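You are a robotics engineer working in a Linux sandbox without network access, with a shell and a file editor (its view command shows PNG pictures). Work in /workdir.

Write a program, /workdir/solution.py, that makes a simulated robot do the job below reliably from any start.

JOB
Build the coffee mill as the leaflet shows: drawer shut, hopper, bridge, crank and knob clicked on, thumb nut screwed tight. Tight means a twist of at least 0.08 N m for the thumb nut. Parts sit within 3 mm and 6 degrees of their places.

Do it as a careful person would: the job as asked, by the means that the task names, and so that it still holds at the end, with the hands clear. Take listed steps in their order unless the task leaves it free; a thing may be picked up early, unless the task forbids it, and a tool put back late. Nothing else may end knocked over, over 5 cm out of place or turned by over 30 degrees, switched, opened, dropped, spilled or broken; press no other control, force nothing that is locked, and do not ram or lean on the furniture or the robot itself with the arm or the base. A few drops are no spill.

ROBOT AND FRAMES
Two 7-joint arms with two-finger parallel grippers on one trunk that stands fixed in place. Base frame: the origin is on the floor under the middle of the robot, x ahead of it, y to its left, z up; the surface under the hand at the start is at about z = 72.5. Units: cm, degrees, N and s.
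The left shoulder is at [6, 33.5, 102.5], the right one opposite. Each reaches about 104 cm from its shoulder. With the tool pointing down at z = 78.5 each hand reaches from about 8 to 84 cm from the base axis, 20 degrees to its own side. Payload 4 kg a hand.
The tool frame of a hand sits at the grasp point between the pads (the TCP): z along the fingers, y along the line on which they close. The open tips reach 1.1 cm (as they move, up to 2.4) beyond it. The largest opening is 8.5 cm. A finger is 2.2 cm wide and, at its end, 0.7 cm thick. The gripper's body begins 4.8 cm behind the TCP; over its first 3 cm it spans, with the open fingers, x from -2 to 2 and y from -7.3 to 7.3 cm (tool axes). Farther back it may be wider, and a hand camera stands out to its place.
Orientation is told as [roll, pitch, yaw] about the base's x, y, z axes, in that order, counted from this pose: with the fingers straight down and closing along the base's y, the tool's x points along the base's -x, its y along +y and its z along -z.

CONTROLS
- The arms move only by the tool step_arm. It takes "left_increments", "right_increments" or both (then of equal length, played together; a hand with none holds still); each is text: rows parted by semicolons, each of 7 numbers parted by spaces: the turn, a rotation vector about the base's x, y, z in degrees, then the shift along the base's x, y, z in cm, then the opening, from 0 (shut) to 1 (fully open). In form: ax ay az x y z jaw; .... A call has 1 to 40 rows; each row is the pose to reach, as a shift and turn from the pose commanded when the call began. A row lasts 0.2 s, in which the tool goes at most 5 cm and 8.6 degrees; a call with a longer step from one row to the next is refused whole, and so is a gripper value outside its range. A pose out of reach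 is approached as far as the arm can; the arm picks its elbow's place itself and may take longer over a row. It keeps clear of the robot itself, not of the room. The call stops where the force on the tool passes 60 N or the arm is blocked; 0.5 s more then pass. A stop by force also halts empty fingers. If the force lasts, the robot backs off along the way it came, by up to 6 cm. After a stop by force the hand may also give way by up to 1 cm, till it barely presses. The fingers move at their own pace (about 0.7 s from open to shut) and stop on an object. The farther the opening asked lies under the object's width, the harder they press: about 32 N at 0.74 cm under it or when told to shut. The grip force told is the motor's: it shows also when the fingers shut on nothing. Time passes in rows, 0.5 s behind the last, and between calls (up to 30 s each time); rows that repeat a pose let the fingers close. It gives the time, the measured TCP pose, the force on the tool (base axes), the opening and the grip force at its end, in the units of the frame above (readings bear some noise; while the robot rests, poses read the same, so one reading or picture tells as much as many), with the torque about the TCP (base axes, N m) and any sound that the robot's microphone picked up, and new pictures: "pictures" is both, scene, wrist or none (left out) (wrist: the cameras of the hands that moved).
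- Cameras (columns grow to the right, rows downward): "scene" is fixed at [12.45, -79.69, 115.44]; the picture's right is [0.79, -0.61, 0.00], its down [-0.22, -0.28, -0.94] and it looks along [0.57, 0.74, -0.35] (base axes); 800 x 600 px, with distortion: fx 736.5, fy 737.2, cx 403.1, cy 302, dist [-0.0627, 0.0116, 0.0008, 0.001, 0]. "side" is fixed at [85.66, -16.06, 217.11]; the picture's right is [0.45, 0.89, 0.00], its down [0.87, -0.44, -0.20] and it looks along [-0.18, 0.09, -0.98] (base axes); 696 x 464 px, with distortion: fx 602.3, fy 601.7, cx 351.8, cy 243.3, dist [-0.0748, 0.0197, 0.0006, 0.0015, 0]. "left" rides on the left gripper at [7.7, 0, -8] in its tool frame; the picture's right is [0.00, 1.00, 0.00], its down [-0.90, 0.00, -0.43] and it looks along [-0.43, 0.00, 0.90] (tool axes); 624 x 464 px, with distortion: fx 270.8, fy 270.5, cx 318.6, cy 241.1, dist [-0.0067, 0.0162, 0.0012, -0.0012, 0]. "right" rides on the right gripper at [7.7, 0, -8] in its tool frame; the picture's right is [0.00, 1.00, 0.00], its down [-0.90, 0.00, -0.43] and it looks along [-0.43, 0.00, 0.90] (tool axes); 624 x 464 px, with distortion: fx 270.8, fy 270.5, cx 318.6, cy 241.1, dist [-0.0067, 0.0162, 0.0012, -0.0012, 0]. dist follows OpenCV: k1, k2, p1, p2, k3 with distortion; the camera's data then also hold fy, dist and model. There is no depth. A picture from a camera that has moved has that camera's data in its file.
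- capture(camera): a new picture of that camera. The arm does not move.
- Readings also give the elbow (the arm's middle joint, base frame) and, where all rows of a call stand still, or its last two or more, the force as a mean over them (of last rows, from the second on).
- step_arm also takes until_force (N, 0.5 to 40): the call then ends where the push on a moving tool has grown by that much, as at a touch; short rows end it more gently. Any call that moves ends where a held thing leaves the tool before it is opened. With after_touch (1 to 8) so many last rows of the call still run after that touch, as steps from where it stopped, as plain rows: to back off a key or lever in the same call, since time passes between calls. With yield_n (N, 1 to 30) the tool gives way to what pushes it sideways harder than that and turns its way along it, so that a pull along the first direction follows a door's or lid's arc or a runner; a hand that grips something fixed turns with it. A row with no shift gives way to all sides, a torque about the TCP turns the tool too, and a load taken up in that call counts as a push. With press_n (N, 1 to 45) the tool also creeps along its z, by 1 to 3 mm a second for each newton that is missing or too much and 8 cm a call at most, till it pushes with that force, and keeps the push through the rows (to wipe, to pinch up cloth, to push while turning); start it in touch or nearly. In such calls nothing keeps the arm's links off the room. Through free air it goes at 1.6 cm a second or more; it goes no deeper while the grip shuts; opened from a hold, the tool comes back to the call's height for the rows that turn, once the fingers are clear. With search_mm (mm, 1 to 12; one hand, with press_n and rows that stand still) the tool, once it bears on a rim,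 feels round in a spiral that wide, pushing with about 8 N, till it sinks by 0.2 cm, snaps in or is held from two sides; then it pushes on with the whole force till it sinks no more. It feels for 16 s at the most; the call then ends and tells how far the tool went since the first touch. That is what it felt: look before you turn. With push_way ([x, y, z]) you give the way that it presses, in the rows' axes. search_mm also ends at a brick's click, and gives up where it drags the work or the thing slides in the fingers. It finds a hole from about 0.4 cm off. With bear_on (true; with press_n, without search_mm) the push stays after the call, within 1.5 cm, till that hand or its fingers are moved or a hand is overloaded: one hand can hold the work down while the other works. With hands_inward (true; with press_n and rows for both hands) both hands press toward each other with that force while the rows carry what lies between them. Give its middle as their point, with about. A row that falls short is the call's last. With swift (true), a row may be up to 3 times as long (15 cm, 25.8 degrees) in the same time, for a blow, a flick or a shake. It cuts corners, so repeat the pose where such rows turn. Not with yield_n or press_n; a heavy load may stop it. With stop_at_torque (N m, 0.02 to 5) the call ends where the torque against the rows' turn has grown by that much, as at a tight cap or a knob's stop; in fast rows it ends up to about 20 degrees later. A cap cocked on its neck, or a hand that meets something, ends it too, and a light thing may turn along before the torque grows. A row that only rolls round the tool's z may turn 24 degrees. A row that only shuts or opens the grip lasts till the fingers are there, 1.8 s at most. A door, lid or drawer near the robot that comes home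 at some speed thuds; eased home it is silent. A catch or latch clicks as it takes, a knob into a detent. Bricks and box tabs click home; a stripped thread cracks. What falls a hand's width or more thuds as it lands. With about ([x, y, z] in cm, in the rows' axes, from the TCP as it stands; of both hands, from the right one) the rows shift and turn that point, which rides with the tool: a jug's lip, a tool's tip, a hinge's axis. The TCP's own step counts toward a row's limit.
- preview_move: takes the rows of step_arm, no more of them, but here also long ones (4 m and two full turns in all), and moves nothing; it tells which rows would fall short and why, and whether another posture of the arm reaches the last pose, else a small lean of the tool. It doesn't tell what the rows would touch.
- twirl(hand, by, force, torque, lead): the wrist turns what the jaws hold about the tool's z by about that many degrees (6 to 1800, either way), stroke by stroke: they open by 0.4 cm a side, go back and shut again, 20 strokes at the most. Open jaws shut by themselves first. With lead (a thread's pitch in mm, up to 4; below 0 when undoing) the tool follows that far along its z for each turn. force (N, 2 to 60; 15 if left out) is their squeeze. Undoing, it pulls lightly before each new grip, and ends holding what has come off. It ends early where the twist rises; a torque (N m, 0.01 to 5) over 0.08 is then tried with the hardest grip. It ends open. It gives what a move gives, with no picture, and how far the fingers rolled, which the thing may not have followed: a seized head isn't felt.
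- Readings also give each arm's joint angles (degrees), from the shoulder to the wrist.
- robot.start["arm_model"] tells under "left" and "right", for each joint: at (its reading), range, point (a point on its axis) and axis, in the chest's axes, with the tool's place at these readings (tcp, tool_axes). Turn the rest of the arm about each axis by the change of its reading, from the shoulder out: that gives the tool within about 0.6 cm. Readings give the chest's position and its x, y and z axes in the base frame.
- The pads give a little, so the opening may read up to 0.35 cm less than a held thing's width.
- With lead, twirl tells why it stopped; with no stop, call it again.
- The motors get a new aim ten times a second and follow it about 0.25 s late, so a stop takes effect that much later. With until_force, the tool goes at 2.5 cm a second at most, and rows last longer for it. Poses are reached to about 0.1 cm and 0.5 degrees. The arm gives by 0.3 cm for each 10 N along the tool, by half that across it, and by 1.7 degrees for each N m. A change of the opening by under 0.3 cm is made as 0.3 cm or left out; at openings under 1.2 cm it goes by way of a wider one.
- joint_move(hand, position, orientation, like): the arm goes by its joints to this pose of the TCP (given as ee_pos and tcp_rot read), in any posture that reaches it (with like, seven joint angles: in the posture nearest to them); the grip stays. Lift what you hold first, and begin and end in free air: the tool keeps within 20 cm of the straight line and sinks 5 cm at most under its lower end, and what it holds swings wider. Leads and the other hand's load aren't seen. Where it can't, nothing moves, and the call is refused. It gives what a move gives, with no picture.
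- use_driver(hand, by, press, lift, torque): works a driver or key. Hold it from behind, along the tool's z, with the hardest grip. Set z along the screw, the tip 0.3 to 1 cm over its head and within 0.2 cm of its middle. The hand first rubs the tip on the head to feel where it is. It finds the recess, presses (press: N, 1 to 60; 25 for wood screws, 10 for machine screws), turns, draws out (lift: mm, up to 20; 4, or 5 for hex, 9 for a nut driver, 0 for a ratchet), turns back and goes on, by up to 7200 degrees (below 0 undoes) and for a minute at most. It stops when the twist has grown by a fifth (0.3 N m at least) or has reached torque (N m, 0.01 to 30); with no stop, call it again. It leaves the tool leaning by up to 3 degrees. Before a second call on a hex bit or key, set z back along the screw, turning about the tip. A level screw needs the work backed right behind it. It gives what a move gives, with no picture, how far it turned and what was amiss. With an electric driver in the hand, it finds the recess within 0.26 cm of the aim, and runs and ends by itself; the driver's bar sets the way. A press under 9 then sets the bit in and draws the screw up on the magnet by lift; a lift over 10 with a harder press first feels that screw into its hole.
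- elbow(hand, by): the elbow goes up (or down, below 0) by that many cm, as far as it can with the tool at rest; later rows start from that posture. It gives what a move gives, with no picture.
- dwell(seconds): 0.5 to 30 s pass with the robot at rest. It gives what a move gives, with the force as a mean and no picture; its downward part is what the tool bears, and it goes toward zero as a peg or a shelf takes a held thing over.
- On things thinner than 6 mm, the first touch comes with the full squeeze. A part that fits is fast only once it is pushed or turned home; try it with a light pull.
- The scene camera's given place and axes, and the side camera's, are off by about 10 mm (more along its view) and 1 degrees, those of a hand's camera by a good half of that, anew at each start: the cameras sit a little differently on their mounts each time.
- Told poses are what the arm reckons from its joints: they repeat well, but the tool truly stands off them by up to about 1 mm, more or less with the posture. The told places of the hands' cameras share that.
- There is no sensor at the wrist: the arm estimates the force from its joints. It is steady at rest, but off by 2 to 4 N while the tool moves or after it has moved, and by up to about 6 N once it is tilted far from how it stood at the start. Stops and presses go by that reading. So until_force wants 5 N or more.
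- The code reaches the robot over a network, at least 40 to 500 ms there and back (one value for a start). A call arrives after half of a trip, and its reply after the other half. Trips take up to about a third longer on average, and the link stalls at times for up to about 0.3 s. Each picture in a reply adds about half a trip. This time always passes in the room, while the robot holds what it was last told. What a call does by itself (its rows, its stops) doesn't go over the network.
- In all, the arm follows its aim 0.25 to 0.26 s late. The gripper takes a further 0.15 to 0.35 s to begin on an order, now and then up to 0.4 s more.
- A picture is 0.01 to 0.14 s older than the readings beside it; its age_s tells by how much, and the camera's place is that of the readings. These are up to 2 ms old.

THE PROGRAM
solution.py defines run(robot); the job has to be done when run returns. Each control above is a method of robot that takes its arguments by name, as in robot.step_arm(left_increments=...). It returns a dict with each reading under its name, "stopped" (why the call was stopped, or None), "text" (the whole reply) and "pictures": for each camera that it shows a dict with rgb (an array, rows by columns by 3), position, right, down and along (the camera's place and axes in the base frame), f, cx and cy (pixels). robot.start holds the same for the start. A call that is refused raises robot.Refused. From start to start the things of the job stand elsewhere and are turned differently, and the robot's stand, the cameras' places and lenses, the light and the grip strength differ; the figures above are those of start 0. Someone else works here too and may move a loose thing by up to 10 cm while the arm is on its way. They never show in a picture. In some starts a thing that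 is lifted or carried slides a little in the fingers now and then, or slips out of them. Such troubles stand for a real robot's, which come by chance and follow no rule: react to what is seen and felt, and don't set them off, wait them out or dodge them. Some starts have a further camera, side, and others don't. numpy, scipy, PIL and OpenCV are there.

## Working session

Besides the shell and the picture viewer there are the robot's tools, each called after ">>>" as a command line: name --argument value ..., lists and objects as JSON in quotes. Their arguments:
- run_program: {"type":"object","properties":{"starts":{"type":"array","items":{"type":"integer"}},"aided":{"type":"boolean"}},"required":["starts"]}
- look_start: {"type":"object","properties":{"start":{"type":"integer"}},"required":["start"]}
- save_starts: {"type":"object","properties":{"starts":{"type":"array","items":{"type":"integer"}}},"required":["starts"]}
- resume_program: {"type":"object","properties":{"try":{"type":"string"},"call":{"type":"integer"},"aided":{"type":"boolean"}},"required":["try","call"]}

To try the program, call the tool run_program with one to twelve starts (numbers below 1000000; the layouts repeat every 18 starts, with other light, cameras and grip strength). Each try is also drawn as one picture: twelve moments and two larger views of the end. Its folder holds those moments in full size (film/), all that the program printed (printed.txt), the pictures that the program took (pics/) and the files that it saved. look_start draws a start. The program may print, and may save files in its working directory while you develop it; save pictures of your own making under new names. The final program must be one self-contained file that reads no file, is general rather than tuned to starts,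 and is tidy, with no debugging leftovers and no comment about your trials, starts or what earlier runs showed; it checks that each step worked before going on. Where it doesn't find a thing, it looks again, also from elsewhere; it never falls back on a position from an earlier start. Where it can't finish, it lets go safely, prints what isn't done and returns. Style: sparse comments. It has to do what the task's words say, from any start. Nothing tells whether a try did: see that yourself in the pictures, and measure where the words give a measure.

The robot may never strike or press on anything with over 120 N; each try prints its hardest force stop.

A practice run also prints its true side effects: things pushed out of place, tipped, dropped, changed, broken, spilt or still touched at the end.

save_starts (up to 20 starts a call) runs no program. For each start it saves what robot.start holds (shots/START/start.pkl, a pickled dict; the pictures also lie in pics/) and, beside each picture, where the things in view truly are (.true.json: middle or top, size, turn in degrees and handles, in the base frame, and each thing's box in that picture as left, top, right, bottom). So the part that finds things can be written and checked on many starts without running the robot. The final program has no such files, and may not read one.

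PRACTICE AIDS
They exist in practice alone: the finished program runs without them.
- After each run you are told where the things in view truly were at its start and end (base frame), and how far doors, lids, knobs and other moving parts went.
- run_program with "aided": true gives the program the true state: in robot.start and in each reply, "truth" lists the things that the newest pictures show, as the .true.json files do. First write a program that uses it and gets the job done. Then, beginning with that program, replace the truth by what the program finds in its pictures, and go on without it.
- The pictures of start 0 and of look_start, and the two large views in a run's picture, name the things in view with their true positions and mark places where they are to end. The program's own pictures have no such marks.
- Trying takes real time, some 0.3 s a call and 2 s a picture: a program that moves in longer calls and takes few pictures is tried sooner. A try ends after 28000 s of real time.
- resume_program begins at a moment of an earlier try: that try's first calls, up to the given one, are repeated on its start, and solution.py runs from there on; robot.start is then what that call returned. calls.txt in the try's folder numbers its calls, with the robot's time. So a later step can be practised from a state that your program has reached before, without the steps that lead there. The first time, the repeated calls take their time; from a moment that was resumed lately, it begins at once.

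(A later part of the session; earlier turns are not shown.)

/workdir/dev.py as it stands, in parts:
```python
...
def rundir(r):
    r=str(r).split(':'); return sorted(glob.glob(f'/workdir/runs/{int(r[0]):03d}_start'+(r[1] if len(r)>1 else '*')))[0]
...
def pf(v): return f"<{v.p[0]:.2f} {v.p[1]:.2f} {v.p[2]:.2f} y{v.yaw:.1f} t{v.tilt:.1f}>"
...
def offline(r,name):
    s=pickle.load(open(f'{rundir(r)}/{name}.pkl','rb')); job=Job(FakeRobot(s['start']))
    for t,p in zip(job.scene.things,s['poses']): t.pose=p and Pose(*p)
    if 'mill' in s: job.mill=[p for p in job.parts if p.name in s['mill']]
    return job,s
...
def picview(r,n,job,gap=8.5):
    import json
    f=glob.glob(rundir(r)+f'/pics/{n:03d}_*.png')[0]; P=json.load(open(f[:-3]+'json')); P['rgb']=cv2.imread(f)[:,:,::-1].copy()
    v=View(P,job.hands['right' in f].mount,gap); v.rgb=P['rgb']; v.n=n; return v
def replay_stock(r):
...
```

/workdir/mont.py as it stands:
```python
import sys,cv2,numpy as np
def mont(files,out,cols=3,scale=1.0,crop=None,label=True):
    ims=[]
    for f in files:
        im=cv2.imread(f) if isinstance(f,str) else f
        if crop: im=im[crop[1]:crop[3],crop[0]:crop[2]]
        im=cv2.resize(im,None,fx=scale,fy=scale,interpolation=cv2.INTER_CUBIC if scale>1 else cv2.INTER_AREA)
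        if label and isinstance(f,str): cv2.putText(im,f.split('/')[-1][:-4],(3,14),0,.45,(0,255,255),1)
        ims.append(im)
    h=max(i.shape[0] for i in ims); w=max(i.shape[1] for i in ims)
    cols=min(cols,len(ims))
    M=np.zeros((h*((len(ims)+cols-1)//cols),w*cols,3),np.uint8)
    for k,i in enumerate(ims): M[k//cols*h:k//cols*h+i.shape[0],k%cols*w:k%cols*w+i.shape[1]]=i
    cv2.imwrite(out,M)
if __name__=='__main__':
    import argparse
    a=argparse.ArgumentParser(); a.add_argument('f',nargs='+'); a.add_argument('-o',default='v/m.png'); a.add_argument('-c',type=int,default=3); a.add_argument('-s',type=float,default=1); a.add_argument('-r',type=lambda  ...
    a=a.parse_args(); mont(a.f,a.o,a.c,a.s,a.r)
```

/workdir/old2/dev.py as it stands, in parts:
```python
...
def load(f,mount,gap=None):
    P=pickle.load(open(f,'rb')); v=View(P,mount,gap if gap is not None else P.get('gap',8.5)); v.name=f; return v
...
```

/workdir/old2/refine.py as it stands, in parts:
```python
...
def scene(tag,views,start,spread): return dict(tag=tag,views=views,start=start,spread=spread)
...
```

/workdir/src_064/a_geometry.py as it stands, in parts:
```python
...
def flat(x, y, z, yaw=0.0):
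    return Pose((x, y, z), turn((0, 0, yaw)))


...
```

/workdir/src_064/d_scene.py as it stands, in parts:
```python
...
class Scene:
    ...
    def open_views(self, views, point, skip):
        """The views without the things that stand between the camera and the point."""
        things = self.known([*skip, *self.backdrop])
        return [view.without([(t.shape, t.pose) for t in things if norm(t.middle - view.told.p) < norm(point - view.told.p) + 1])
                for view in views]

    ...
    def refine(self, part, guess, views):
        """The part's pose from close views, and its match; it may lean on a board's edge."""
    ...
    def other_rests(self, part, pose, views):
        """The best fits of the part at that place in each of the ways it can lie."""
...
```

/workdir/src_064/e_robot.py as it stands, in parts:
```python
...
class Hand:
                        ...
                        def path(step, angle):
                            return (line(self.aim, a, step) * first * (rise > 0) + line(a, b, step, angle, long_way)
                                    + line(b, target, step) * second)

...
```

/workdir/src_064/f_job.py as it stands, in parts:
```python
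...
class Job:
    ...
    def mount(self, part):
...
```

View /workdir/runs/064_start504/film.png

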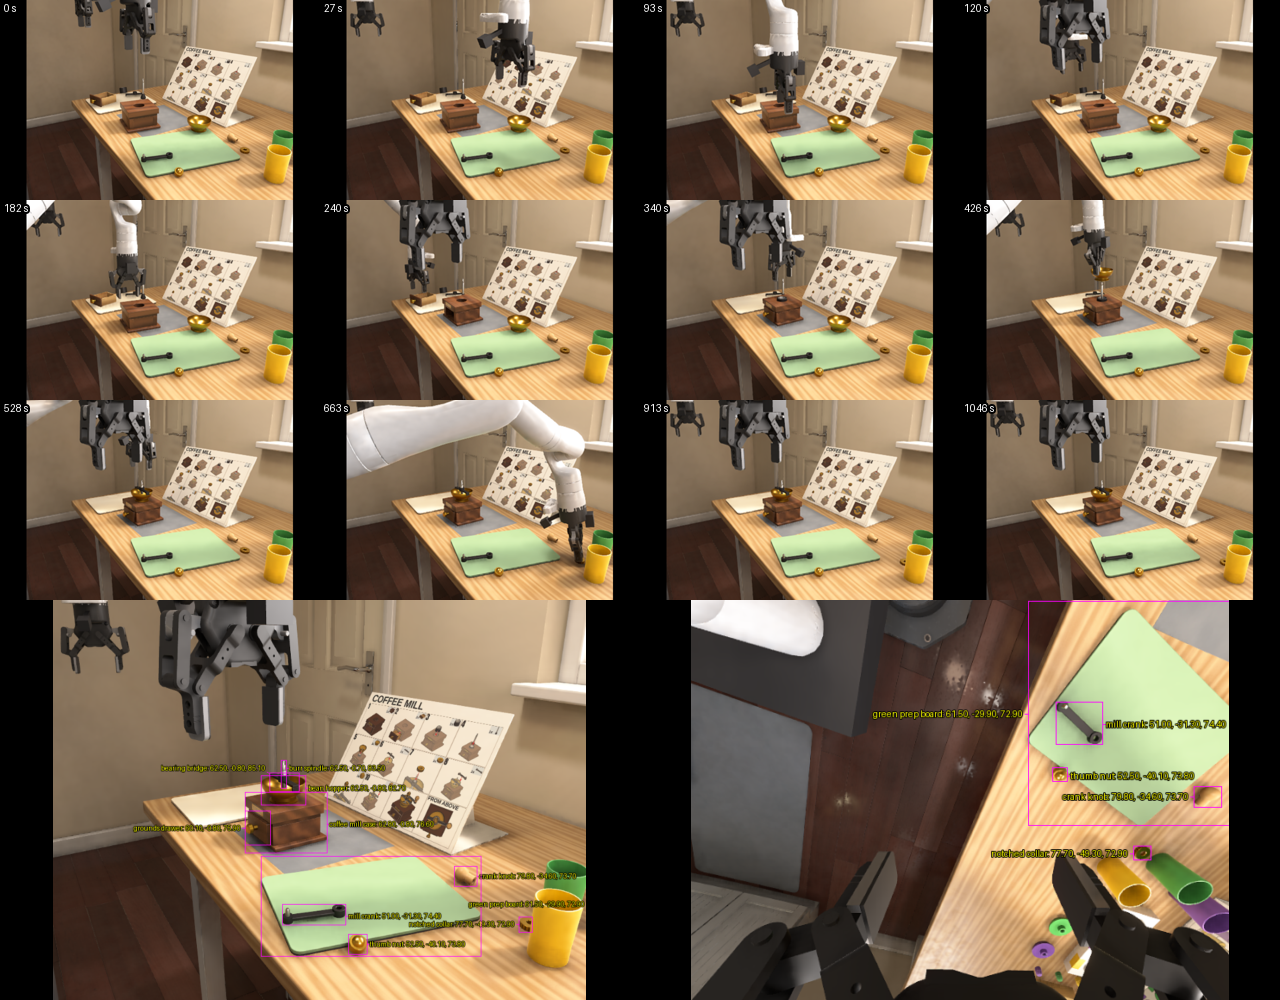

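```bash
cd /workdir && ls runs/064_start504 runs/064_start504/pics | head -30; cat dev.py; cat devtail.py; sed -n 1,206p src/d_scene.py
```

```text
runs/064_start504:
calls.txt
film
film.png
pics
printed.txt
solution.py

runs/064_start504/pics:
000_left.json
000_left.png
000_right.json
000_right.png
000_scene.json
000_scene.png
000_side.json
000_side.png
005_left.json
005_left.png
007_left.json
007_left.png
010_left.json
010_left.png
012_left.json
012_left.png
017_right.json
017_right.png
020_right.json
020_right.png
022_right.json
import sys; sys.path[:0]=['/workdir/src','/workdir']
import pickle,glob,time
from f_job import *
from mont import mont
np.set_printoptions(precision=2,suppress=True,linewidth=200)
TRUE={'case':'coffee mill case','drawer':'grounds drawer','ring':'burr ring','spindle':'burr spindle','hopper':'bean hopper','bridge':'bearing bridge','collar':'notched collar','crank':'mill crank','nut':'thumb nut','knob':'crank knob'}
PARTS={p.name:p for p in make_parts()}
def rundir(r):
    r=str(r).split(':'); return sorted(glob.glob(f'/workdir/runs/{int(r[0]):03d}_start'+(r[1] if len(r)>1 else '*')))[0]
def state(r,name='drawer'): return pickle.load(open(f'{rundir(r)}/state_{name}.pkl','rb'))
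def view(r,n,gap=None,src=None):
    d=pickle.load(open(f'{rundir(r)}/p{n:03d}.pkl','rb')); h,P=list(d['pictures'].items())[0]
    m=state(src or r)['hands'][h=='right'][0]
    v=View(P,m.copy(),gap if gap is not None else d['gap'] or 8.5); v.rgb=P['rgb']; v.truth={t['name']:t for t in d.get('truth') or []}; v.n=n; return v
def draw(v,items,half=None,out=450,centre=None,mask=True):
    if items or centre is not None:
        px=v.project(items[0][1]@items[0][0].points) if items else None
        c=(px.min(0)+px.max(0))/2 if centre is None else v.project(np.array(centre))
        h=half or max(px.max(0)-px.min(0))*0.6+4
    else: c,h=np.array([312,232]),312
    if half==312: c=np.array([312,232])
    s=out/(2*h)
    M=np.array([[s,0,out/2-s*c[0]],[0,s,out/2-s*c[1]]])
    im=cv2.warpAffine(np.ascontiguousarray(v.rgb[:,:,::-1]),M,(out,out),flags=cv2.INTER_CUBIC)
    im=(255*(im/255.)**0.7).astype(np.uint8)
    if mask:
        m=cv2.warpAffine(v.clear,M,(out,out))>0.5
        cs,_=cv2.findContours(m.astype(np.uint8),cv2.RETR_LIST,cv2.CHAIN_APPROX_NONE); cv2.drawContours(im,cs,-1,(255,128,0),1)
    for shape,pose in items:
        idx,outer,px,n=v.outline(shape,pose)
        for q,o in zip(np.clip(px*s+M[:,2],-99,9999),outer):
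            cv2.circle(im,(int(q[0]*16),int(q[1]*16)),16,(0,0,255) if o else (255,255,0),-1,cv2.LINE_AA,4)
    return im
def pf(v): return f"<{v.p[0]:.2f} {v.p[1]:.2f} {v.p[2]:.2f} y{v.yaw:.1f} t{v.tilt:.1f}>"
class FakeRobot:
    def __init__(s,start):
        s.start=dict(start); s.Refused=Exception
        for n,y in (('left',42),('right',-42)):
            s.start.update({n+'_tcp_rot':[0,0,70*np.sign(y)],n+'_ee_pos':[36,y,105.5],n+'_finger_gap':8.5,n+'_joint angles':[-55.0, 20.0, -55.0, 100.0, 15.0, 75.0, 110.0]})
def rawview(r,n,mounts):
    d=pickle.load(open(f'{rundir(r)}/p{n:03d}.pkl','rb')); h,P=list(d['pictures'].items())[0]
    v=View(P,mounts[h=='right'],d['gap'] or 8.5); v.rgb=P['rgb']; v.truth={t['name']:t for t in d.get('truth') or []}; v.n=n; return v
def offline(r,name):
    s=pickle.load(open(f'{rundir(r)}/{name}.pkl','rb')); job=Job(FakeRobot(s['start']))
    for t,p in zip(job.scene.things,s['poses']): t.pose=p and Pose(*p)
    if 'mill' in s: job.mill=[p for p in job.parts if p.name in s['mill']]
    return job,s
def pics(r):
    import os
    return [(int(os.path.basename(f).split('_')[0]),os.path.basename(f).split('_')[1][:-5]) for f in sorted(glob.glob(rundir(r)+'/pics/*.json'),key=lambda f:int(os.path.basename(f).split('_')[0])) if 'true' not in f and not os.path.basename(f).startswith('000')]
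def picview(r,n,job,gap=8.5):
    import json
    f=glob.glob(rundir(r)+f'/pics/{n:03d}_*.png')[0]; P=json.load(open(f[:-3]+'json')); P['rgb']=cv2.imread(f)[:,:,::-1].copy()
    v=View(P,job.hands['right' in f].mount,gap); v.rgb=P['rgb']; v.n=n; return v
def replay_stock(r):
    start=state('54:228')['start']; job=Job(FakeRobot(start)); it=iter(pics(r))
    def nxt(hand):
        n,h=next(it); assert h==hand.name,(n,h); return picview(r,n,job)
    job.overview=lambda hand:[nxt(job.use(hand)) for _ in range(4)]
    job.board_views=lambda hand:[nxt(job.use(hand)) for _ in range(4)]
    for h in job.hands: h.survey=lambda p,d,angles,h=h:[nxt(h) for _ in angles]
    def use(hand):
        hand.parked=False; job.other(hand).parked=True; return hand
    job.use=use; job.take_stock()
    s={'start':start,'poses':[t.pose and (t.pose.p,t.pose.R) for t in job.scene.things],'hands':[(h.mount.copy(),) for h in job.hands]}
    pickle.dump(s,open(rundir(r)+'/state_drawer.pkl','wb')); return job
import pickle, time, traceback, os
RESUME = None
HOOK = None
LOG = open("log.txt", "w", buffering=1)
DEPTH = [0]
STATE = {"n": 0, "truth": {}, "t": 0}
TRUE = {'case':'coffee mill case','drawer':'grounds drawer','ring':'burr ring','spindle':'burr spindle','hopper':'bean hopper','bridge':'bearing bridge','collar':'notched collar','crank':'mill crank','nut':'thumb nut','knob':'crank knob'}


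def err(part, pose):
    t = STATE["truth"].get(TRUE[part.name])
    if not t or pose is None:
        return ""
    return " " + fmt(np.round(pose @ part.shape.middle - t["centre"], 2)) + f" tilt {pose.tilt:.0f}/{t['tilt']}"


def log(*a):
    LOG.write("  " * DEPTH[0] + " ".join(str(x) for x in a) + "\n")


def fmt(v):
    if isinstance(v, Pose):
        return f"<{v.p[0]:.2f} {v.p[1]:.2f} {v.p[2]:.2f} y{v.yaw:.1f} t{v.tilt:.1f}>"
    if isinstance(v, (Part, Hand)):
        return v.name
    if isinstance(v, View):
        return f"V{getattr(v, 'n', '')}"
    if isinstance(v, (list, tuple)):
        return "[" + " ".join(fmt(x) for x in v[:5]) + ("..]" if len(v) > 5 else "]")
    if isinstance(v, np.ndarray):
        return str(np.round(v, 2).tolist()) if v.size < 8 else "arr"
    if isinstance(v, (float, np.floating)):
        return f"{v:.2f}"
    if isinstance(v, Hold):
        return f"H{v.width}"
    if callable(v):
        return v.__name__
    if isinstance(v, (Shape, Thing)):
        return type(v).__name__
    return str(v)[:60]


class Proxy:
    def __init__(self, robot, start):
        self._r, self.start, self.Refused = robot, start, robot.Refused

    def __getattr__(self, name):
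        f = getattr(self._r, name)

        def call(**kw):
            STATE["n"] += 1
            n = STATE["n"]
            hand = kw.get("hand") or kw.get("camera") or ("left" if "left_increments" in kw else "right")
            short = {k: (v.count(";") + 1 if k.endswith("increments") else v) for k, v in kw.items() if k not in ("hand", "camera", "like", "orientation", "position")}
            try:
                r = f(**kw)
            except Exception as e:
                log(f"#{n} {name} {short} REFUSED {e}")
                raise
            STATE["t"] = r.get("t") or STATE["t"]
            if r.get(hand + "_finger_gap") is not None:
                STATE[hand] = r[hand + "_finger_gap"]
            if r.get("truth"):
                for item in r["truth"]:
                    STATE["truth"][item.get("name")] = item
            if r.get("pictures"):
                pickle.dump({"pictures": r["pictures"], "truth": r.get("truth"), "gap": STATE.get(hand)}, open(f"p{n:03d}.pkl", "wb"))
            notes = [l for l in r["text"].split("\n") if any(w in l for w in ("heard", "left the tool", "out of reach", "rolled", "felt", "since the first", "sank", "went"))]
            if name == "capture":
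                log(f"#{n} capture {hand} t={r.get('t')}", *notes)
            else:
                log(f"#{n} {name} {hand} {list(short.values())[0] if name == 'step_arm' else ''} {[(k, v) for k, v in short.items() if not k.endswith('increments')] or ''} t={r.get('t')}",
                    r.get(hand + "_ee_pos"), r.get(hand + "_tcp_rot"), "F", r.get(hand + "_wrist_force"), "gap", r.get(hand + "_finger_gap"),
                    ("STOP " + r["stopped"]) if r.get("stopped") else "", *notes)
            return r
        return call


def trace(cls, name):
    f = getattr(cls, name)

    def wrapped(self, *a, **k):
        log(f"> {name}", *(fmt(x) for x in a))
        DEPTH[0] += 1
        t0 = time.process_time()
        held0 = a[0].held if name == "check_grip" else None
        try:
            r = f(self, *a, **k)
        except Trouble as e:
            DEPTH[0] -= 1
            log(f"! {name}: {e}")
            raise
        DEPTH[0] -= 1
        extra = ""
        part = next((x for x in a if isinstance(x, Part)), None)
        if part is not None and part.pose is not None:
            extra = "pose " + fmt(part.pose)
        if name == "check_grip":
            h = a[0]
            tool = a[1][-1].tool
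            extra = f"CG {h.load.name} moved " + fmt(h.held @ h.load.shape.middle - held0 @ h.load.shape.middle) + " turned " + fmt(swing(held0.R[:, 2], h.held.R[:, 2])) + " ERR" + err(h.load, tool @ h.held) + " NOM" + err(h.load, tool @ held0)
        if name == "measure":
            extra += " seat " + fmt(self.seat(part)) + " ERR" + err(part, part.pose)
        if name == "find":
            extra += " ERR" + err(part, part.pose)
        if name in ("calibrate", "find_front", "follow_mill"):
            extra = "case " + fmt(self.case.pose) + (" mounts " + " ".join(fmt(h.mount) for h in self.hands) if name == "calibrate" else "")
        if name == "take_stock":
            extra = " ".join(p.name + fmt(p.pose) for p in self.parts)
        log(f"< {name}", fmt(r) if r is not None else "", extra, f"cpu {time.process_time() - t0:.1f}")
        return r
    setattr(cls, name, wrapped)


for _n in [n for n in vars(Job) if not n.startswith("_") and callable(vars(Job)[n]) and n not in ("use", "nearer", "turns", "ranked", "seat", "bench_cost", "guesses", "build", "persist", "other", "place_for", "pushes", "shoves", "reach_cost", "lookalikes", "astray", "seat_places", "rest_places")]:
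    trace(Job, _n)

_play = Hand.play
POSTURES = []


def _logged_play(self, poses, jaw=None, **options):
    before = self.joints.copy()
    try:
        return _play(self, poses, jaw, **options)
    finally:
        POSTURES.append((STATE["n"], self.name, before, [(p.p, p.R) for p in poses], self.joints.copy()))
        elbow = self.arm.forward(self.joints)[1][3]
        if elbow[2] < 112:
            log("ELBOW", fmt(elbow))


Hand.play = _logged_play
_view_init = View.__init__


def _numbered(self, *a, **k):
    _view_init(self, *a, **k)
    self.n = STATE["n"]


View.__init__ = _numbered
_best_fit = best_fit


def best_fit(*a, **k):
    r = _best_fit(*a, **k)
    log("best_fit", fmt(r[0]), fmt(r[1]))
    return r


_mount = Job.mount


def _saving(self, part):
    if not os.path.exists(f"state_{part.name}.pkl"):
        state = {"n": STATE["n"], "start": {k: self.link.robot.start[k] for k in ("arm_model", "chest position", "chest axes")},
                 "poses": [t.pose and (t.pose.p, t.pose.R) for t in self.scene.things], "mill": [p.name for p in self.mill], "done": [p.name for p in self.done],
                 "hands": [(h.mount.copy(), h.offset.copy(), h.parked, (h.aim.p, h.aim.R), h.jaw) for h in self.hands]}
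        pickle.dump(state, open(f"state_{part.name}.pkl", "wb"))
        log(f"STATE {part.name} at call {STATE['n']}")
    return _mount(self, part)


Job.mount = _saving


def run(robot):
    start = dict(robot.start)
    if RESUME:
        state = pickle.load(open(RESUME, "rb"))
        start.update(state["start"])
        STATE["n"] = state["n"]
    job = Job(Proxy(robot, start))
    if RESUME:
        for thing, pose in zip(job.scene.things, state["poses"]):
            thing.pose = pose and Pose(*pose)
        job.mill = [p for p in job.parts if p.name in state["mill"]]
        job.done = [p for p in job.parts if p.name in state["done"]]
        for h, (m, o, parked, aim, jaw) in zip(job.hands, state["hands"]):
            h.mount[:], h.offset, h.parked, h.aim, h.jaw = m, o, parked, Pose(*aim), jaw
        job.take_stock = job.place_case = lambda: None
    try:
        if HOOK:
            exec(open(HOOK).read(), globals(), {"job": job})
        else:
            job.build()
    except Exception:
        log(traceback.format_exc())
        print(traceback.format_exc()[-1200:])
    pickle.dump((POSTURES, {k: start[k] for k in ("arm_model", "chest position", "chest axes")}), open("postures.pkl", "wb"))
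    print("calls", STATE["n"], "t", STATE["t"], "cpu", round(time.process_time()))
from c_vision import *


# ---------------------------------------------------------------- the things on the table

@dataclass(eq=False)
class Thing:
    shape: Shape
    pose: Pose = None
    period: float = 180                # of its symmetry about z; 0 where it is round
    rests: tuple = ((0, 0, 0),)        # turns that give the ways it can lie, the usual one first
    margin: float = 0.1                # the room that it is given
    slew: float = 180                  # how far it may be turned from facing the robot

    @property
    def middle(self):
        return self.pose @ self.shape.middle

    def spins(self, step):
        return np.arange(0, 360, self.period or step)

    def lying(self, rest):
        """The thing, turned like that, on z = 0 with its middle over the origin."""
        R = turn(rest)
        return Pose(-R @ self.shape.middle * (1, 1, 0) - UP * (self.shape.points @ R[2]).min(), R)

    def attitudes(self, rest, step):
        pose = self.lying(rest)
        angles = np.arange(0, max(self.period, 1) if abs(pose.R[2, 2]) > 0.99 else 360, step)
        return [spin(angle) @ pose for angle in angles if abs(wrap(angle)) <= self.slew]


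@dataclass
class Hold:
    point: tuple                       # between the pads
    width: float
    depths: tuple                      # how far the finger tips may reach past that point
    stance: tuple = (0, 0, 0)          # the hand's turn from pointing down and closing along y
    pitch: float = 0.0                 # the best lean about the closing line
    spread: float = 1.8                # how much wider the fingers open
    flip: float = 0.0                  # the cost of turning the camera to the other side

    @property
    def opening(self):
        return min(OPEN, self.width + self.spread)


@dataclass(eq=False)
class Part(Thing):
    name: str = ""
    side: int = 0                      # the half of the table that is searched first
    holds: tuple = ()                  # the one that takes it to its seat, then one that sets it upright
    seat: tuple = (0, 0, 0)            # its place, in the case's frame
    way: tuple = (0, 0, 1)             # the direction that it comes from
    entry: float = 0.0                 # how far from its seat it is free of the mill
    slack: float = 0.45                # how far from its seat it may rest before it is pushed or turned home
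    snap: tuple = None                 # the gap and the height of the finger tips that press it home
    sure: float = 0.5                  # the match that ends a search for it
    last: Pose = None                  # where it was before it got lost
    misses: int = 0                    # how often it has caught on the way in

    def grips(self):
        """Costs, holds and tool poses in the part's frame."""
        for rank, hold in enumerate(self.holds):
            flips = (0, 180) if self.period == 360 or norm(hold.point[:2]) else (0,)
            for angle, flip, pitch, depth in grid(self.spins(15), flips, np.arange(-165, 181, 15), hold.depths):
                R = turn(hold.stance) @ turn((0, 0, flip)) @ turn((0, pitch, 0)) @ TOOL_DOWN
                cost = 3 * rank + abs(pitch - hold.pitch) / 15 + 3 * (hold.depths[0] - depth) + max(0, -pitch) / 40 + hold.flip * (flip > 0)
                yield cost, hold, spin(angle) @ Pose(hold.point, R).backed(tip_reach(hold.width) - depth)


def make_parts():
    upright, sideways, upturned, flanks = (0, 0, 0), (0, 90, 0), (180, 0, 0), ((90, 0, 0), (-90, 0, 0))
    low = (0.5, 0.3, 0.1, -0.1)
    return [
        Part(CASE, name="case", period=90, holds=[Hold((0, -4.05, 7.3), 4.0, (0.8,), spread=2.2)]),
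        Part(DRAWER, name="drawer", side=1, period=360, seat=(0, -5.36, 1.2), way=(0, -1, 0), entry=9.6, slack=6.5, sure=0.42,
             holds=[Hold((0, 1.6, 2.0), 7.4, (0.8,), stance=(0, 0, -90), flip=2.5)]),
        Part(RING, name="ring", side=1, period=0, rests=(upright, sideways, upturned), seat=(0, 0, 6.2), entry=2.0, slack=0.3,
             holds=[Hold((0, 0, 2.6), 4.06, (0.5, 0.2)), Hold((0, 0, 1.0), 4.06, (0.8, 0.5), pitch=135)]),
        Part(SPINDLE, name="spindle", side=1, period=0, rests=(upright, (0, 96, 0), (0, 35, 0)), seat=(0, 0, 5.4), entry=3.8, slack=0.3,
             sure=0.42, holds=[Hold((0, 0, 8.0), 0.98, (1.0, 0.4, 0.1))]),
        Part(HOPPER, name="hopper", side=-1, period=0, rests=(upright, (0, 66, 0), upturned), seat=(0, 0, 8.2), entry=8.4, snap=(7.9, 4.0),
             holds=[Hold((0, -4.2, 3.6), 0.4, (0.8,), stance=(5.5, 0, 0)), Hold((0, 0, 0.1), 5.96, (0.6, 0.3), pitch=135)]),
        Part(BRIDGE, name="bridge", side=1, period=180, rests=(upright, flanks[0], upturned), seat=(0, 0, 11.45), entry=5.1, snap=(1.5, 2.08),
             holds=[Hold((0, 0, 1.4), 2.14, (0.85, 0.5, 0.1, -0.3)), Hold((0, 0, 2.58), 2.14, (0.55, 0.35), (0, 0, 90), pitch=75)]),
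        Part(COLLAR, name="collar", side=-1, period=0, rests=(upright, sideways), seat=(0, 0, 13.55), entry=3.0, slack=0.35,
             holds=[Hold((0, 0, 0.5), 2.9, (0.3, 0.1, -0.1, -0.3))]),
        Part(CRANK, name="crank", side=-1, period=360, rests=(upright, *flanks, upturned), seat=(0, 0, 14.35), entry=2.2, snap=(1.1, 1.17),
             holds=[Hold((0, 0, 0.7), 1.92, low), Hold((7.7, 0, 2.42), 0.64, (0.35, 0.2), (0, 0, 90), pitch=75)]),
        Part(NUT, name="nut", side=-1, period=0, rests=(upright, sideways, (0, 140, 0)), seat=(0, 0, 15.65), entry=0.95, slack=0.85,
             holds=[Hold((0, 0, 0.7), 2.34, low)]),
        Part(KNOB, name="knob", side=-1, period=0, rests=((0, 78, 0), upright, (0, 120, 0), (0, 160, 0)), seat=(7.7, 0, 15.4), entry=1.2,
             snap=(0.0, 3.5), holds=[Hold((0, 0, 2.3), 2.68, (0.9, 0.6, 0.3), pitch=60)]),
    ]


def tiles(x, y):
    """The middles of 10 cm squares that reach this far each way."""
    return grid(np.arange(-x, x + 1, 10), np.arange(-y, y + 1, 10))


class Scene:
    def __init__(self, parts):
        self.boards = [Thing(shape, margin=0.0) for shape in BOARDS]
        self.beakers = [Thing(shape, period=0, margin=0.8) for shape in BEAKERS]
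        self.leaflet = Thing(LEAFLET, rests=((0, 20, 0),), margin=0.8, slew=35)
        self.socket = Thing(SOCKET)
        self.backdrop, self.supports = self.boards + [self.leaflet], self.boards + parts[:1]
        self.things = self.backdrop + self.beakers + [self.socket] + parts

    def known(self, skip=()):
        return [thing for thing in self.things if thing.pose and thing not in skip]

    def centre(self):
        return np.mean([board.pose.p[:2] for board in self.boards], 0)

    def clearance(self, points, skip=()):
        """How far each point is from the nearest thing, up to a few cm."""
        room = np.full(len(points), 8.0)
        for thing in self.known(skip):
            local = thing.pose.inv() @ points
            near = (np.abs(local - thing.shape.middle) < thing.shape.high - thing.shape.middle + 8).all(1)
            if near.any():
                room[near] = np.minimum(room[near], -thing.shape.depth(local[near]) - thing.margin)
        return room

    def room(self, points, skip=()):
        return np.minimum(points[:, 2] - TABLE, self.clearance(points, skip))

    def free_ground(self, part):
        """A spot on a board near the part, with as much room as there is."""
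        spots = np.concatenate([board.pose @ grid(span(4, 2), span(8, 2), [0.8]) for board in self.boards])
        return spots[np.argmax(self.clearance(spots + UP, [part, *self.boards]) - 0.1 * norm(spots - part.middle))]

    def ground(self, point):
        """The height of the table, the board or the lid under the point."""
        tops = [(TABLE + t.shape.high[2], t) for t in self.supports if t.pose]
        return max([TABLE] + [z for z, t in tops if z < point[2] + 1 and t.shape.depth(t.pose.inv() @ (*point[:2], z - 0.4)) > 0])

    def footing(self, part, pose):
        """One where the pose rests on something, less where it floats or has sunk into things."""
        if self.socket.pose and norm(pose.p - self.socket.pose.p) < 0.6:
            return 1.0
        points = pose @ part.shape.points[::2]
        sunk = next((h for h in span(1.5, 0.1) if self.room(points + (h - 0.2) * UP, [part, self.socket]).min() > -0.25), 1.5)
        return 0.5 + 0.5 * np.exp(-4 * max(0, abs(sunk) - 0.35) ** 2)

    def open_views(self, views, point, skip):
        """The views without the things that stand between the camera and the point."""
        things = self.known([*skip, *self.backdrop])
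        return [view.without([(t.shape, t.pose) for t in things if norm(t.middle - view.told.p) < norm(point - view.told.p) + 1])
                for view in views]

    def detect(self, thing, views, area, rests, height=TABLE):
        """Where the thing may lie within those tiles: poses with their matches, the best first."""
        shape, others = thing.shape, self.known([thing, *self.backdrop])
        views = [view.without([(t.shape, t.pose) for t in others if (t.pose @ t.shape.points)[:, 2].max() > height + 0.6]) for view in views]
        step = min(75 / shape.radius, 30)
        poses = [flat(x, y, height + 0.4) @ pose for rest in rests for pose in thing.attitudes(rest, step) for x, y in area]
        found = []
        for rough in search(shape, poses, grid(np.arange(-4.5, 5), np.arange(-4.5, 5), [0]), views, 4, 8, max(2, 0.6 * shape.radius)):
            turned = [rough.turned((0, 0, a), rough @ shape.middle) for a in span(step / 2, step / 4)]
            for start in search(shape, turned, grid(span(1, 0.25), span(1, 0.25), (-0.4, 0.4)), views, 2, 1, 0):
                pose = fit(shape, start, views, (1, 1, 0.2, 2, 2, 10), (3, 2, 2))
                if self.clearance(pose @ shape.middle[None], [thing, self.socket, *self.boards]) > -0.6:
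                    in_sight = sum(view.clear[view.cells(pose @ shape.points)].mean() for view in views)
                    found.append((pose, match(shape, pose, views) * min(1, 0.2 + in_sight)))
        return sorted(found, key=lambda item: -item[1])

    def place(self, thing, views, area):
        """Finds a big thing that stands flat on the table."""
        found = self.detect(thing, views, area, thing.rests)
        if not found:
            raise Trouble("the case, the boards and the leaflet were not all seen")
        pose = found[0][0]
        thing.pose = flat(*pose.p[:2], TABLE, pose.yaw) @ Pose(R=turn(thing.rests[0]))

    def spot(self, thing, views, area, height=TABLE, least=0.2):
        """The thing's pose if it lies there in its usual way, else None."""
        return next((pose for pose, score in self.detect(thing, views, area, thing.rests[:1], height) if score > least), None)

    def refine(self, part, guess, views):
        """The part's pose from close views, and its match; it may lean on a board's edge."""
        shape, middle = part.shape, guess @ part.shape.middle
        turns = span(30, 6) if part.period or 45 < guess.tilt < 170 else [0]
        shifts = grid(span(1.6, 0.2), span(1.6, 0.2), span(0.4, 0.4))
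        starts = search(shape, [guess.turned((0, 0, a), middle) for a in turns], shifts, views, 3, 3, 0.7)
        lean = np.degrees(0.8 / shape.radius)
        starts += [start.turned(turn((0, 0, a)) @ (lean, 0, 0), start @ shape.middle) for start in starts[:1] for a in range(0, 360, 60)]
        pose, score = best_fit(shape, starts + [guess], views)
        ground = self.ground(pose.p)
        if pose.tilt < 6 and abs(pose.p[2] - ground) < 0.3:
            level = fit(shape, flat(*pose.p[:2], ground, pose.yaw), views, LEVEL, (3, 2, 1.5))
            if match(shape, level, views) > score - 0.03:
                return level, score
        return pose, score * self.footing(part, pose)

    def other_rests(self, part, pose, views):
        """The best fits of the part at that place in each of the ways it can lie."""
        middle = pose @ part.shape.middle
        spot, steps = flat(*middle[:2], self.ground(middle)), span(max(1.2, 0.4 * part.shape.radius), 0.3)
        for rest in part.rests:
            poses = [spot @ attitude for attitude in part.attitudes(rest, 10)]
            for start in search(part.shape, poses, grid(steps, steps, [0]), views, 3, 2 + 2 * (len(part.rests) == 1), part.shape.radius):
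                yield self.refine(part, start, views)
```

```bash
cd /workdir && ls runs/064_start504/film; ls runs/064_start504/pics/*.png | sed 's/.*\///' | tr '\n' ' '; sed -n 255,330p runs/064_start504/calls.txt | tr '\n' ';'
```

```text
00_0s.png
01_27s.png
02_93s.png
03_120s.png
04_182s.png
05_240s.png
06_340s.png
07_426s.png
08_528s.png
09_663s.png
10_913s.png
11_1046s.png
000_left.png 000_right.png 000_scene.png 000_side.png 005_left.png 007_left.png 010_left.png 012_left.png 017_right.png 020_right.png 022_right.png 025_right.png 028_right.png 030_right.png 033_right.png 035_right.png 038_right.png 040_right.png 043_right.png 045_right.png 048_right.png 053_left.png 056_left.png 058_left.png 061_left.png 063_left.png 066_left.png 068_left.png 071_left.png 073_left.png 078_right.png 081_right.png 083_right.png 087_right.png 098_right.png 101_right.png 103_right.png 108_left.png 110_left.png 113_left.png 118_left.png 121_left.png 128_left.png 130_left.png 140_left.png 142_left.png 144_left.png 147_left.png 150_left.png 156_left.png 158_left.png 165_left.png 168_left.png 170_left.png 172_left.png 175_left.png 181_left.png 183_left.png 191_left.png 193_left.png 197_right.png 200_right.png 203_right.png 208_right.png 210_right.png 220_right.png 223_right.png 233_right.png 235_right.png 240_left.png 242_left.png 245_left.png 251_left.png 253_left.png 260_left.png 263_left.png 273_left.png 275_left.png 280_right.png 282_right.png 286_right.png 291_right.png 293_right.png 295_right.png 297_right.png 300_right.png 302_right.png 304_right.png 306_right.png 308_right.png 311_right.png 321_right.png 323_right.png 325_right.png 327_right.png 332_right.png 341_right.png 343_right.png 346_right.png 348_right.png 352_right.png 362_right.png 364_right.png 366_right.png 368_right.png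 372_right.png 375_right.png 377_right.png 379_right.png 383_right.png 385_right.png 387_right.png 389_right.png 394_right.png 396_right.png 398_right.png 400_right.png 405_right.png 407_right.png 409_right.png 411_right.png 415_right.png 417_right.png 419_right.png 422_right.png 426_right.png 428_right.png 430_right.png 432_right.png 437_right.png 439_right.png 441_right.png 443_right.png 255 619.0 s capture;256 623.2 s step_arm;257 623.6 s capture;258 628.2 s step_arm;259 628.7 s capture;260 630.9 s step_arm;261 631.5 s capture;262 635.2 s step_arm;263 635.7 s capture;264 639.5 s step_arm;265 639.9 s capture;266 644.4 s step_arm;267 644.8 s capture;268 649.4 s step_arm;269 649.9 s capture;270 653.6 s step_arm;271 655.9 s step_arm;272 656.3 s capture;273 659.7 s step_arm;274 661.4 s step_arm;275 663.4 s step_arm;276 664.7 s step_arm;277 666.9 s step_arm;278 671.5 s joint_move;279 673.5 s step_arm;280 676.8 s step_arm;281 677.2 s capture;282 681.8 s step_arm;283 682.3 s capture;284 686.7 s step_arm;285 687.1 s capture;286 691.5 s step_arm;287 692.0 s capture;288 695.5 s step_arm;289 700.7 s step_arm;290 703.5 s step_arm;291 704.0 s capture;292 707.4 s step_arm;293 709.5 s step_arm;294 711.1 s step_arm;295 712.6 s step_arm;296 715.1 s step_arm;297 725.6 s joint_move;298 727.5 s step_arm;299 730.9 s step_arm;300 731.4 s capture;301 736.0 s step_arm;302 736.4 s capture;303 740.6 s step_arm;304 741.0 s capture;305 745.7 s step_arm;306 746.1 s capture;307 750.1 s step_arm;308 755.4 s step_arm;309 757.9 s step_arm;310 758.4 s capture;311 761.7 s step_arm;312 763.6 s step_arm;313 766.0 s step_arm;314 767.3 s step_arm;315 769.5 s step_arm;316 779.7 s joint_move;317 781.7 s step_arm;318 785.1 s step_arm;319 785.6 s capture;320 790.2 s step_arm;321 790.6 s capture;322 795.0 s step_arm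;323 795.5 s capture;324 800.1 s step_arm;325 800.5 s capture;326 810.5 s step_arm;327 813.9 s joint_move;328 818.0 s step_arm;329 818.4 s capture;330 823.8 s step_arm;
```

```bash
cd /workdir && python - <<'E'
from dev import *
R='runs/064_start504/pics/'
ims=[]
for n in (282,286,308,311,327,332,348,352):
    im=cv2.imread(R+f'{n:03d}_right.png'); cv2.putText(im,str(n),(5,25),0,0.8,(0,255,255),2); ims.append(im)
cv2.imwrite('o.png',np.vstack([np.hstack(ims[i:i+2]) for i in (0,2,4,6)]))
import json
for n in (286,311,332,352):
    P=json.load(open(R+f'{n:03d}_right.json')); print(n,P['position'],P['along'],P['right'])
E
cat runs/064_start504/printed.txt | head -30
```

```text
286 [81.4, -41.17, 89.87] [-0.1749, -0.0133, -0.9845] [0.1307, -0.9914, -0.0098]
311 [70.26, -38.2, 86.17] [0.3458, -0.5495, -0.7605] [0.841, 0.5409, -0.0083]
332 [79.15, -50.67, 89.81] [-0.0981, 0.1579, -0.9825] [-0.914, -0.405, 0.0261]
352 [76.17, -47.58, 90.46] [0.0497, -0.0628, -0.9968] [-0.8102, -0.5861, -0.0035]
Trouble: the collar has moved.
Trouble: the fingers did not get hold of the collar.
Trouble: the fingers did not get hold of the collar.
Trouble: the fingers did not get hold of the collar.
Trouble: the collar cannot be reached.
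Trouble: the collar cannot be reached.
Trouble: the collar cannot be reached.
Trouble: the collar cannot be reached.
Trouble: the collar cannot be reached.
Trouble: the collar cannot be reached.
Trouble: the collar cannot be reached.
Trouble: the collar cannot be reached.
Not done: collar, crank, nut, knob
```

View /workdir/o.png

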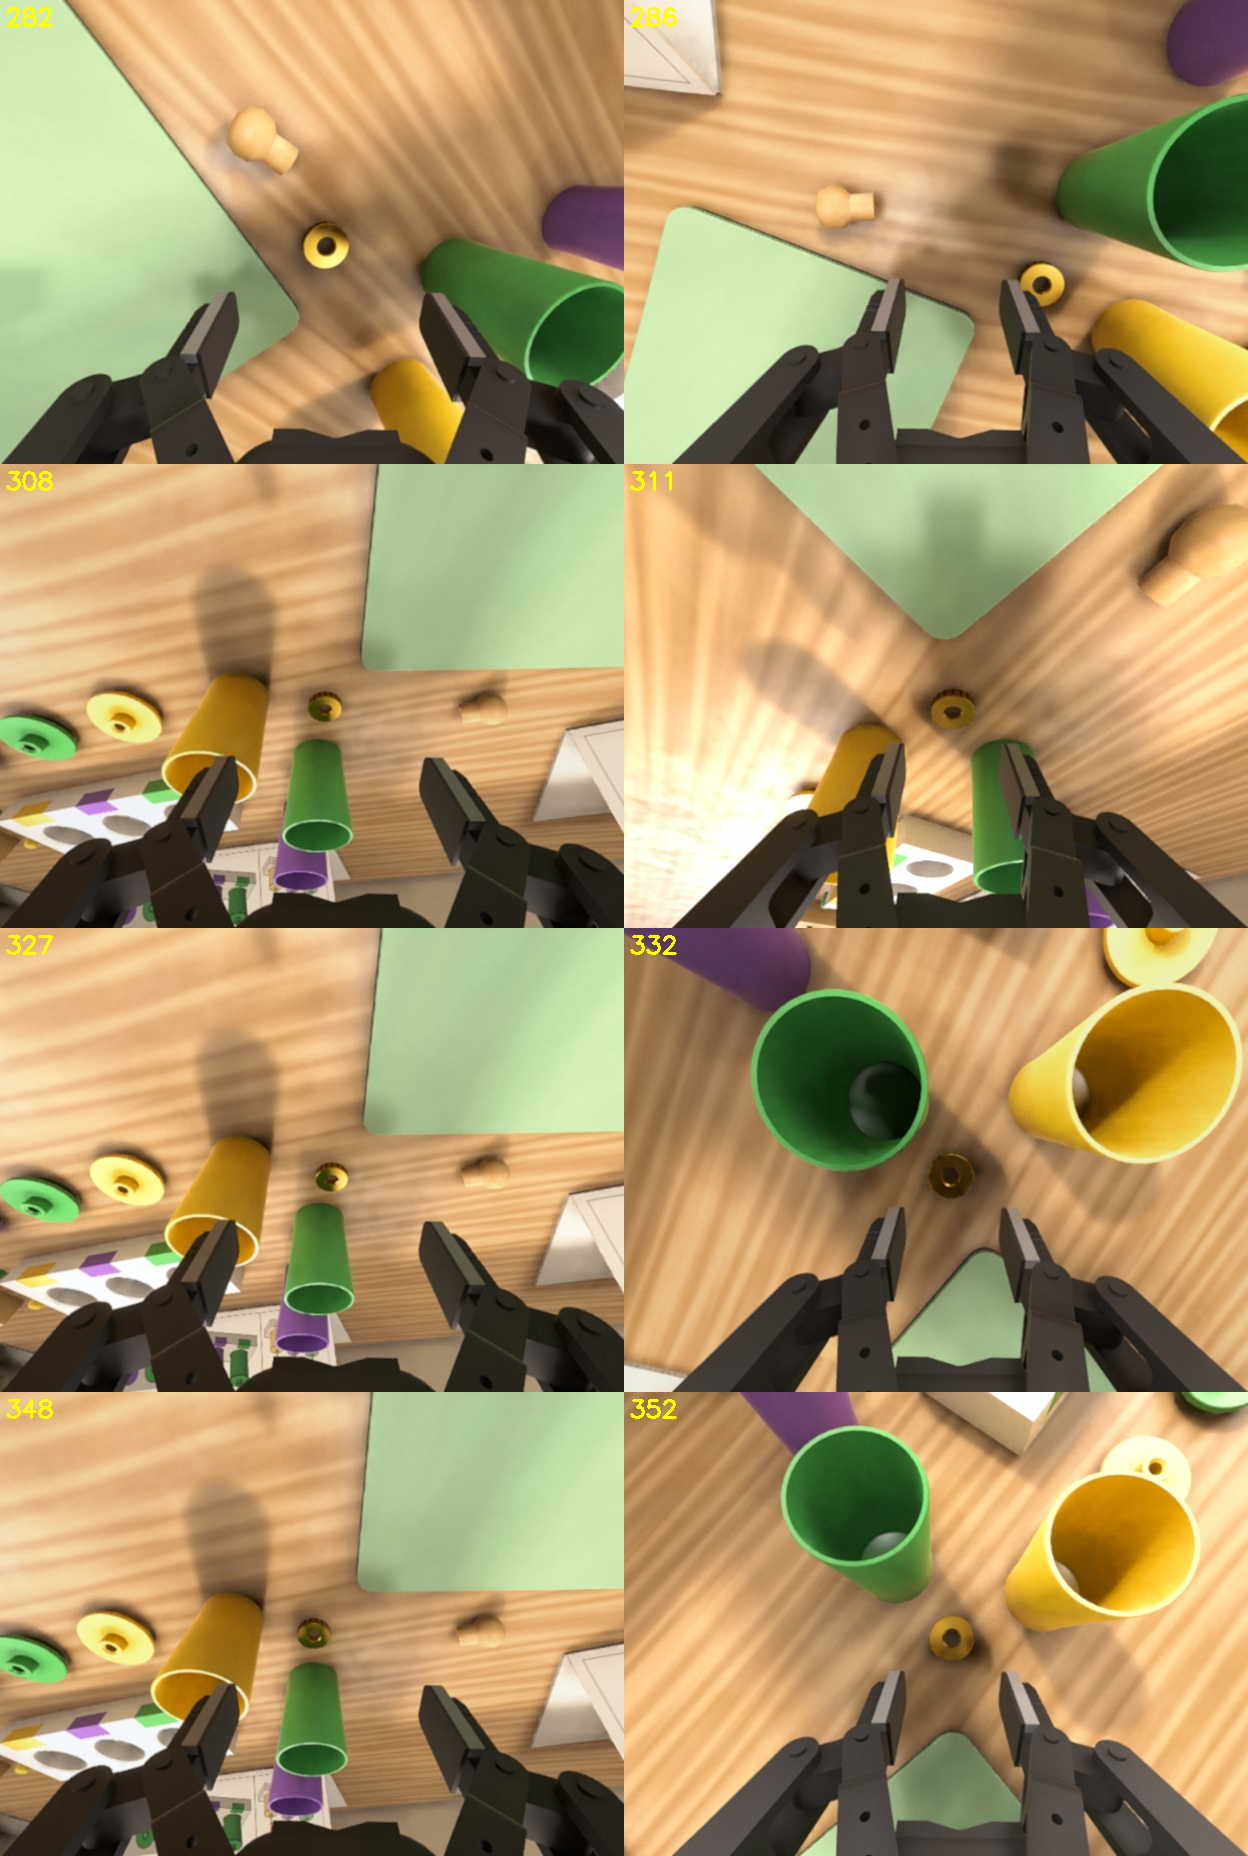

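View /workdir/runs/064_start504/film/09_663s.png

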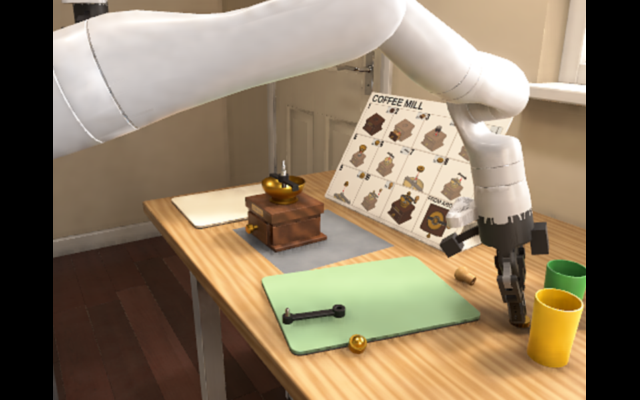

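```bash
cd /workdir && cat > an504.py <<'E'
from dev import *
r='64:504'
import os
if not os.path.exists(rundir(r)+'/state_drawer.pkl'): replay_stock(r)
job,s=offline(r,'state_drawer')
for h,m in zip(job.hands,s['hands']): h.mount[:]=m[0]
for t in job.scene.things: print(getattr(t,'name',''),t.pose and pf(t.pose))
c=job.collar
print(c.shape.low,c.shape.high,c.shape.middle)
guess=flat(77.7,-49.3,72.5)
for ns in ((300,302),(306,308),(321,323),(325,327),(341,343),(346,348),(362,364),(366,368)):
    views=[picview(r,n,job) for n in ns]
    views=job.scene.open_views(views,guess.p,[c,job.scene.socket])
    p,sc=job.scene.refine(c,guess,views)
    print(ns,pf(p),sc,[ (v.told.p) for v in views], [(pf(a),round(b,2)) for a,b in job.scene.other_rests(c,p,views)])
E
OMP_NUM_THREADS=1 python an504.py; grep -n "COLLAR" src/b_shapes.py; grep -n "def tip_reach" -A12 src/*.py; grep -n "def hand_points" -A25 src/*.py
```

```text
 <62.90 22.95 72.50 y89.0 t0.0>
 <61.83 -29.87 72.50 y76.0 t0.0>
 <85.10 -4.77 72.50 y3.6 t20.0>
 <73.81 -54.70 72.33 y-7.6 t0.5>
 <83.30 -50.22 72.31 y3.4 t0.3>
 <92.75 -54.65 72.28 y7.1 t0.5>
 <72.73 17.26 73.50 y0.0 t0.0>
case <58.53 -5.41 72.50 y170.6 t0.0>
drawer <50.73 23.15 73.20 y-74.0 t0.1>
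ring <70.07 35.08 72.64 y-7.8 t5.6>
spindle <72.73 17.26 73.46 y6.0 t0.2>
hopper <75.07 -22.20 73.25 y-0.6 t0.4>
bridge <72.73 26.37 73.33 y159.5 t1.3>
collar <78.20 -41.40 72.59 y7.6 t1.6>
crank <54.92 -32.34 73.15 y162.3 t1.9>
nut <52.72 -40.16 72.52 y8.0 t1.9>
knob <80.17 -36.06 73.63 y98.5 t79.1>
[-1.45 -1.45  0.  ] [1.45 1.45 0.8 ] [0.  0.  0.4]
(300, 302) <76.59 -47.84 72.50 y-2.1 t0.0> 0.6182333792123553 [array([ 64.04, -38.75,  98.9 ]), array([ 74.33, -28.2 ,  99.18])] [('<76.59 -47.84 72.50 y-2.5 t0.0>', np.float64(0.62)), ('<76.57 -47.67 73.21 y-67.4 t144.5>', np.float64(0.37)), ('<76.75 -48.09 72.55 y112.9 t34.7>', np.float64(0.37))]
(306, 308) <76.53 -47.88 72.50 y0.3 t0.0> 0.739922215842212 [array([ 78.1 , -39.5 ,  94.87]), array([ 61.8 , -44.13,  90.77])] [('<76.53 -47.87 72.50 y-0.4 t0.0>', np.float64(0.73)), ('<75.97 -47.71 73.98 y-169.5 t90.3>', np.float64(0.41)), ('<75.18 -47.54 73.98 y10.6 t89.5>', np.float64(0.42))]
(321, 323) <77.85 -48.26 72.50 y-3.0 t0.0> 0.4499632387717343 [array([ 49.59,   3.  , 105.44]), array([ 65.78,   5.21, 108.02])] [('<77.85 -48.26 72.50 y-3.9 t0.0>', np.float64(0.45)), ('<77.97 -48.75 72.94 y87.1 t113.3>', np.float64(0.25)), ('<77.83 -47.98 72.66 y-57.7 t66.6>', np.float64(0.25))]
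(325, 327) <77.41 -47.67 72.50 y15.5 t0.0> 0.7229878616088123 [array([ 78.11, -39.54,  94.76]), array([ 61.73, -44.18,  90.75])] [('<77.37 -47.64 72.60 y9.0 t1.6>', np.float64(0.73)), ('<76.06 -47.39 73.90 y-13.4 t87.3>', np.float64(0.42)), ('<76.85 -47.55 73.93 y167.4 t92.6>', np.float64(0.42))]
(341, 343) <77.30 -48.44 72.10 y-5.9 t3.5> 0.45472880505072427 [array([ 49.67,   3.07, 105.51]), array([ 65.77,   5.24, 107.97])] [('<77.31 -48.45 72.09 y-4.9 t3.4>', np.float64(0.46)), ('<76.73 -47.46 73.72 y115.0 t103.7>', np.float64(0.36)), ('<77.76 -49.28 71.51 y-69.5 t60.9>', np.float64(0.22))]
(346, 348) <76.89 -48.52 72.50 y7.5 t0.0> 0.661641660560039 [array([ 74.12, -39.82,  90.53]), array([ 62.56, -44.  ,  90.86])] [('<76.90 -48.52 72.50 y2.5 t0.0>', np.float64(0.66)), ('<76.79 -48.38 73.27 y-64.6 t145.8>', np.float64(0.42)), ('<77.06 -48.73 72.60 y129.3 t33.7>', np.float64(0.42))]
(362, 364) <78.31 -49.94 72.26 y6.9 t24.8> 0.24692963237695048 [array([ 49.5 ,   3.  , 105.43]), array([ 65.8 ,   5.3 , 107.94])] [('<77.87 -48.60 72.50 y0.0 t0.0>', np.float64(0.42)), ('<78.77 -50.16 73.26 y17.0 t74.6>', np.float64(0.29)), ('<78.20 -49.97 73.25 y83.1 t116.0>', np.float64(0.24))]
(366, 368) <77.78 -49.24 72.50 y-10.0 t0.0> 0.7470433876387355 [array([ 78.5 , -40.19,  94.77]), array([ 62.11, -44.86,  90.8 ])] [('<77.78 -49.24 72.50 y2.0 t0.0>', np.float64(0.75)), ('<77.15 -49.10 73.98 y-175.1 t92.4>', np.float64(0.44)), ('<76.39 -48.93 73.92 y-51.9 t87.6>', np.float64(0.44))]
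156:COLLAR = Shape(BRASS, 0.15, tube(0.63, 1.45, 0, 0.8))
src/b_shapes.py:173:def tip_reach(gap):
src/b_shapes.py-174-    return np.sqrt(5.7 ** 2 - (gap / 2 - 0.6) ** 2) - 3.28
src/b_shapes.py-175-
src/b_shapes.py-176-
src/b_shapes.py-177-def finger_blocks(gap):
src/b_shapes.py-178-    half, tip = gap / 2, tip_reach(gap)
src/b_shapes.py-179-    finger = [(1.1, half + 0.75, tip - 1.5, tip), (1.1, half + 1.35, tip - 4.4, tip - 1.5), (1.5, half + 2.3, tip - 6.0, tip - 4.4),
src/b_shapes.py-180-              (1.9, max(half + 3.2, 5.0), -7.8, tip - 6.0)]
src/b_shapes.py-181-    return [Block((-x, x), sorted((side * half, side * y)), z) for x, y, *z in finger for side in (1, -1)]
src/b_shapes.py-182-
src/b_shapes.py-183-
src/b_shapes.py-184-@lru_cache(None)
src/b_shapes.py-185-def hand_points(gap):
src/b_shapes.py:185:def hand_points(gap):
src/b_shapes.py-186-    """Points on the hand in the tool's frame, and the room that each needs."""
src/b_shapes.py-187-    body = [Block((-2.2, 2.2), (-6.4, 6.4), (-10.3, -4.8)), Block((-3.8, 3.8), (-3.8, 3.8), (-30, -7.8)),
src/b_shapes.py-188-            Block((3.8, 10), (-1.3, 1.3), (-11.5, -8.2)), Block((-6, -3.5), (-2, 2), (-12, -8.3)), Block((3, 7.5), (-4.6, 4.6), (-17, -14.5))]
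src/b_shapes.py-189-    fingers = finger_blocks(gap)
src/b_shapes.py-190-    near, far = np.concatenate([b.skin(0.6) for b in fingers[:4]]), np.concatenate([b.skin(1.4) for b in fingers[4:] + body])
src/b_shapes.py-191-    return np.concatenate([near, far]), np.concatenate([np.full(len(near), 0.05), np.full(len(far), 0.4)])
```

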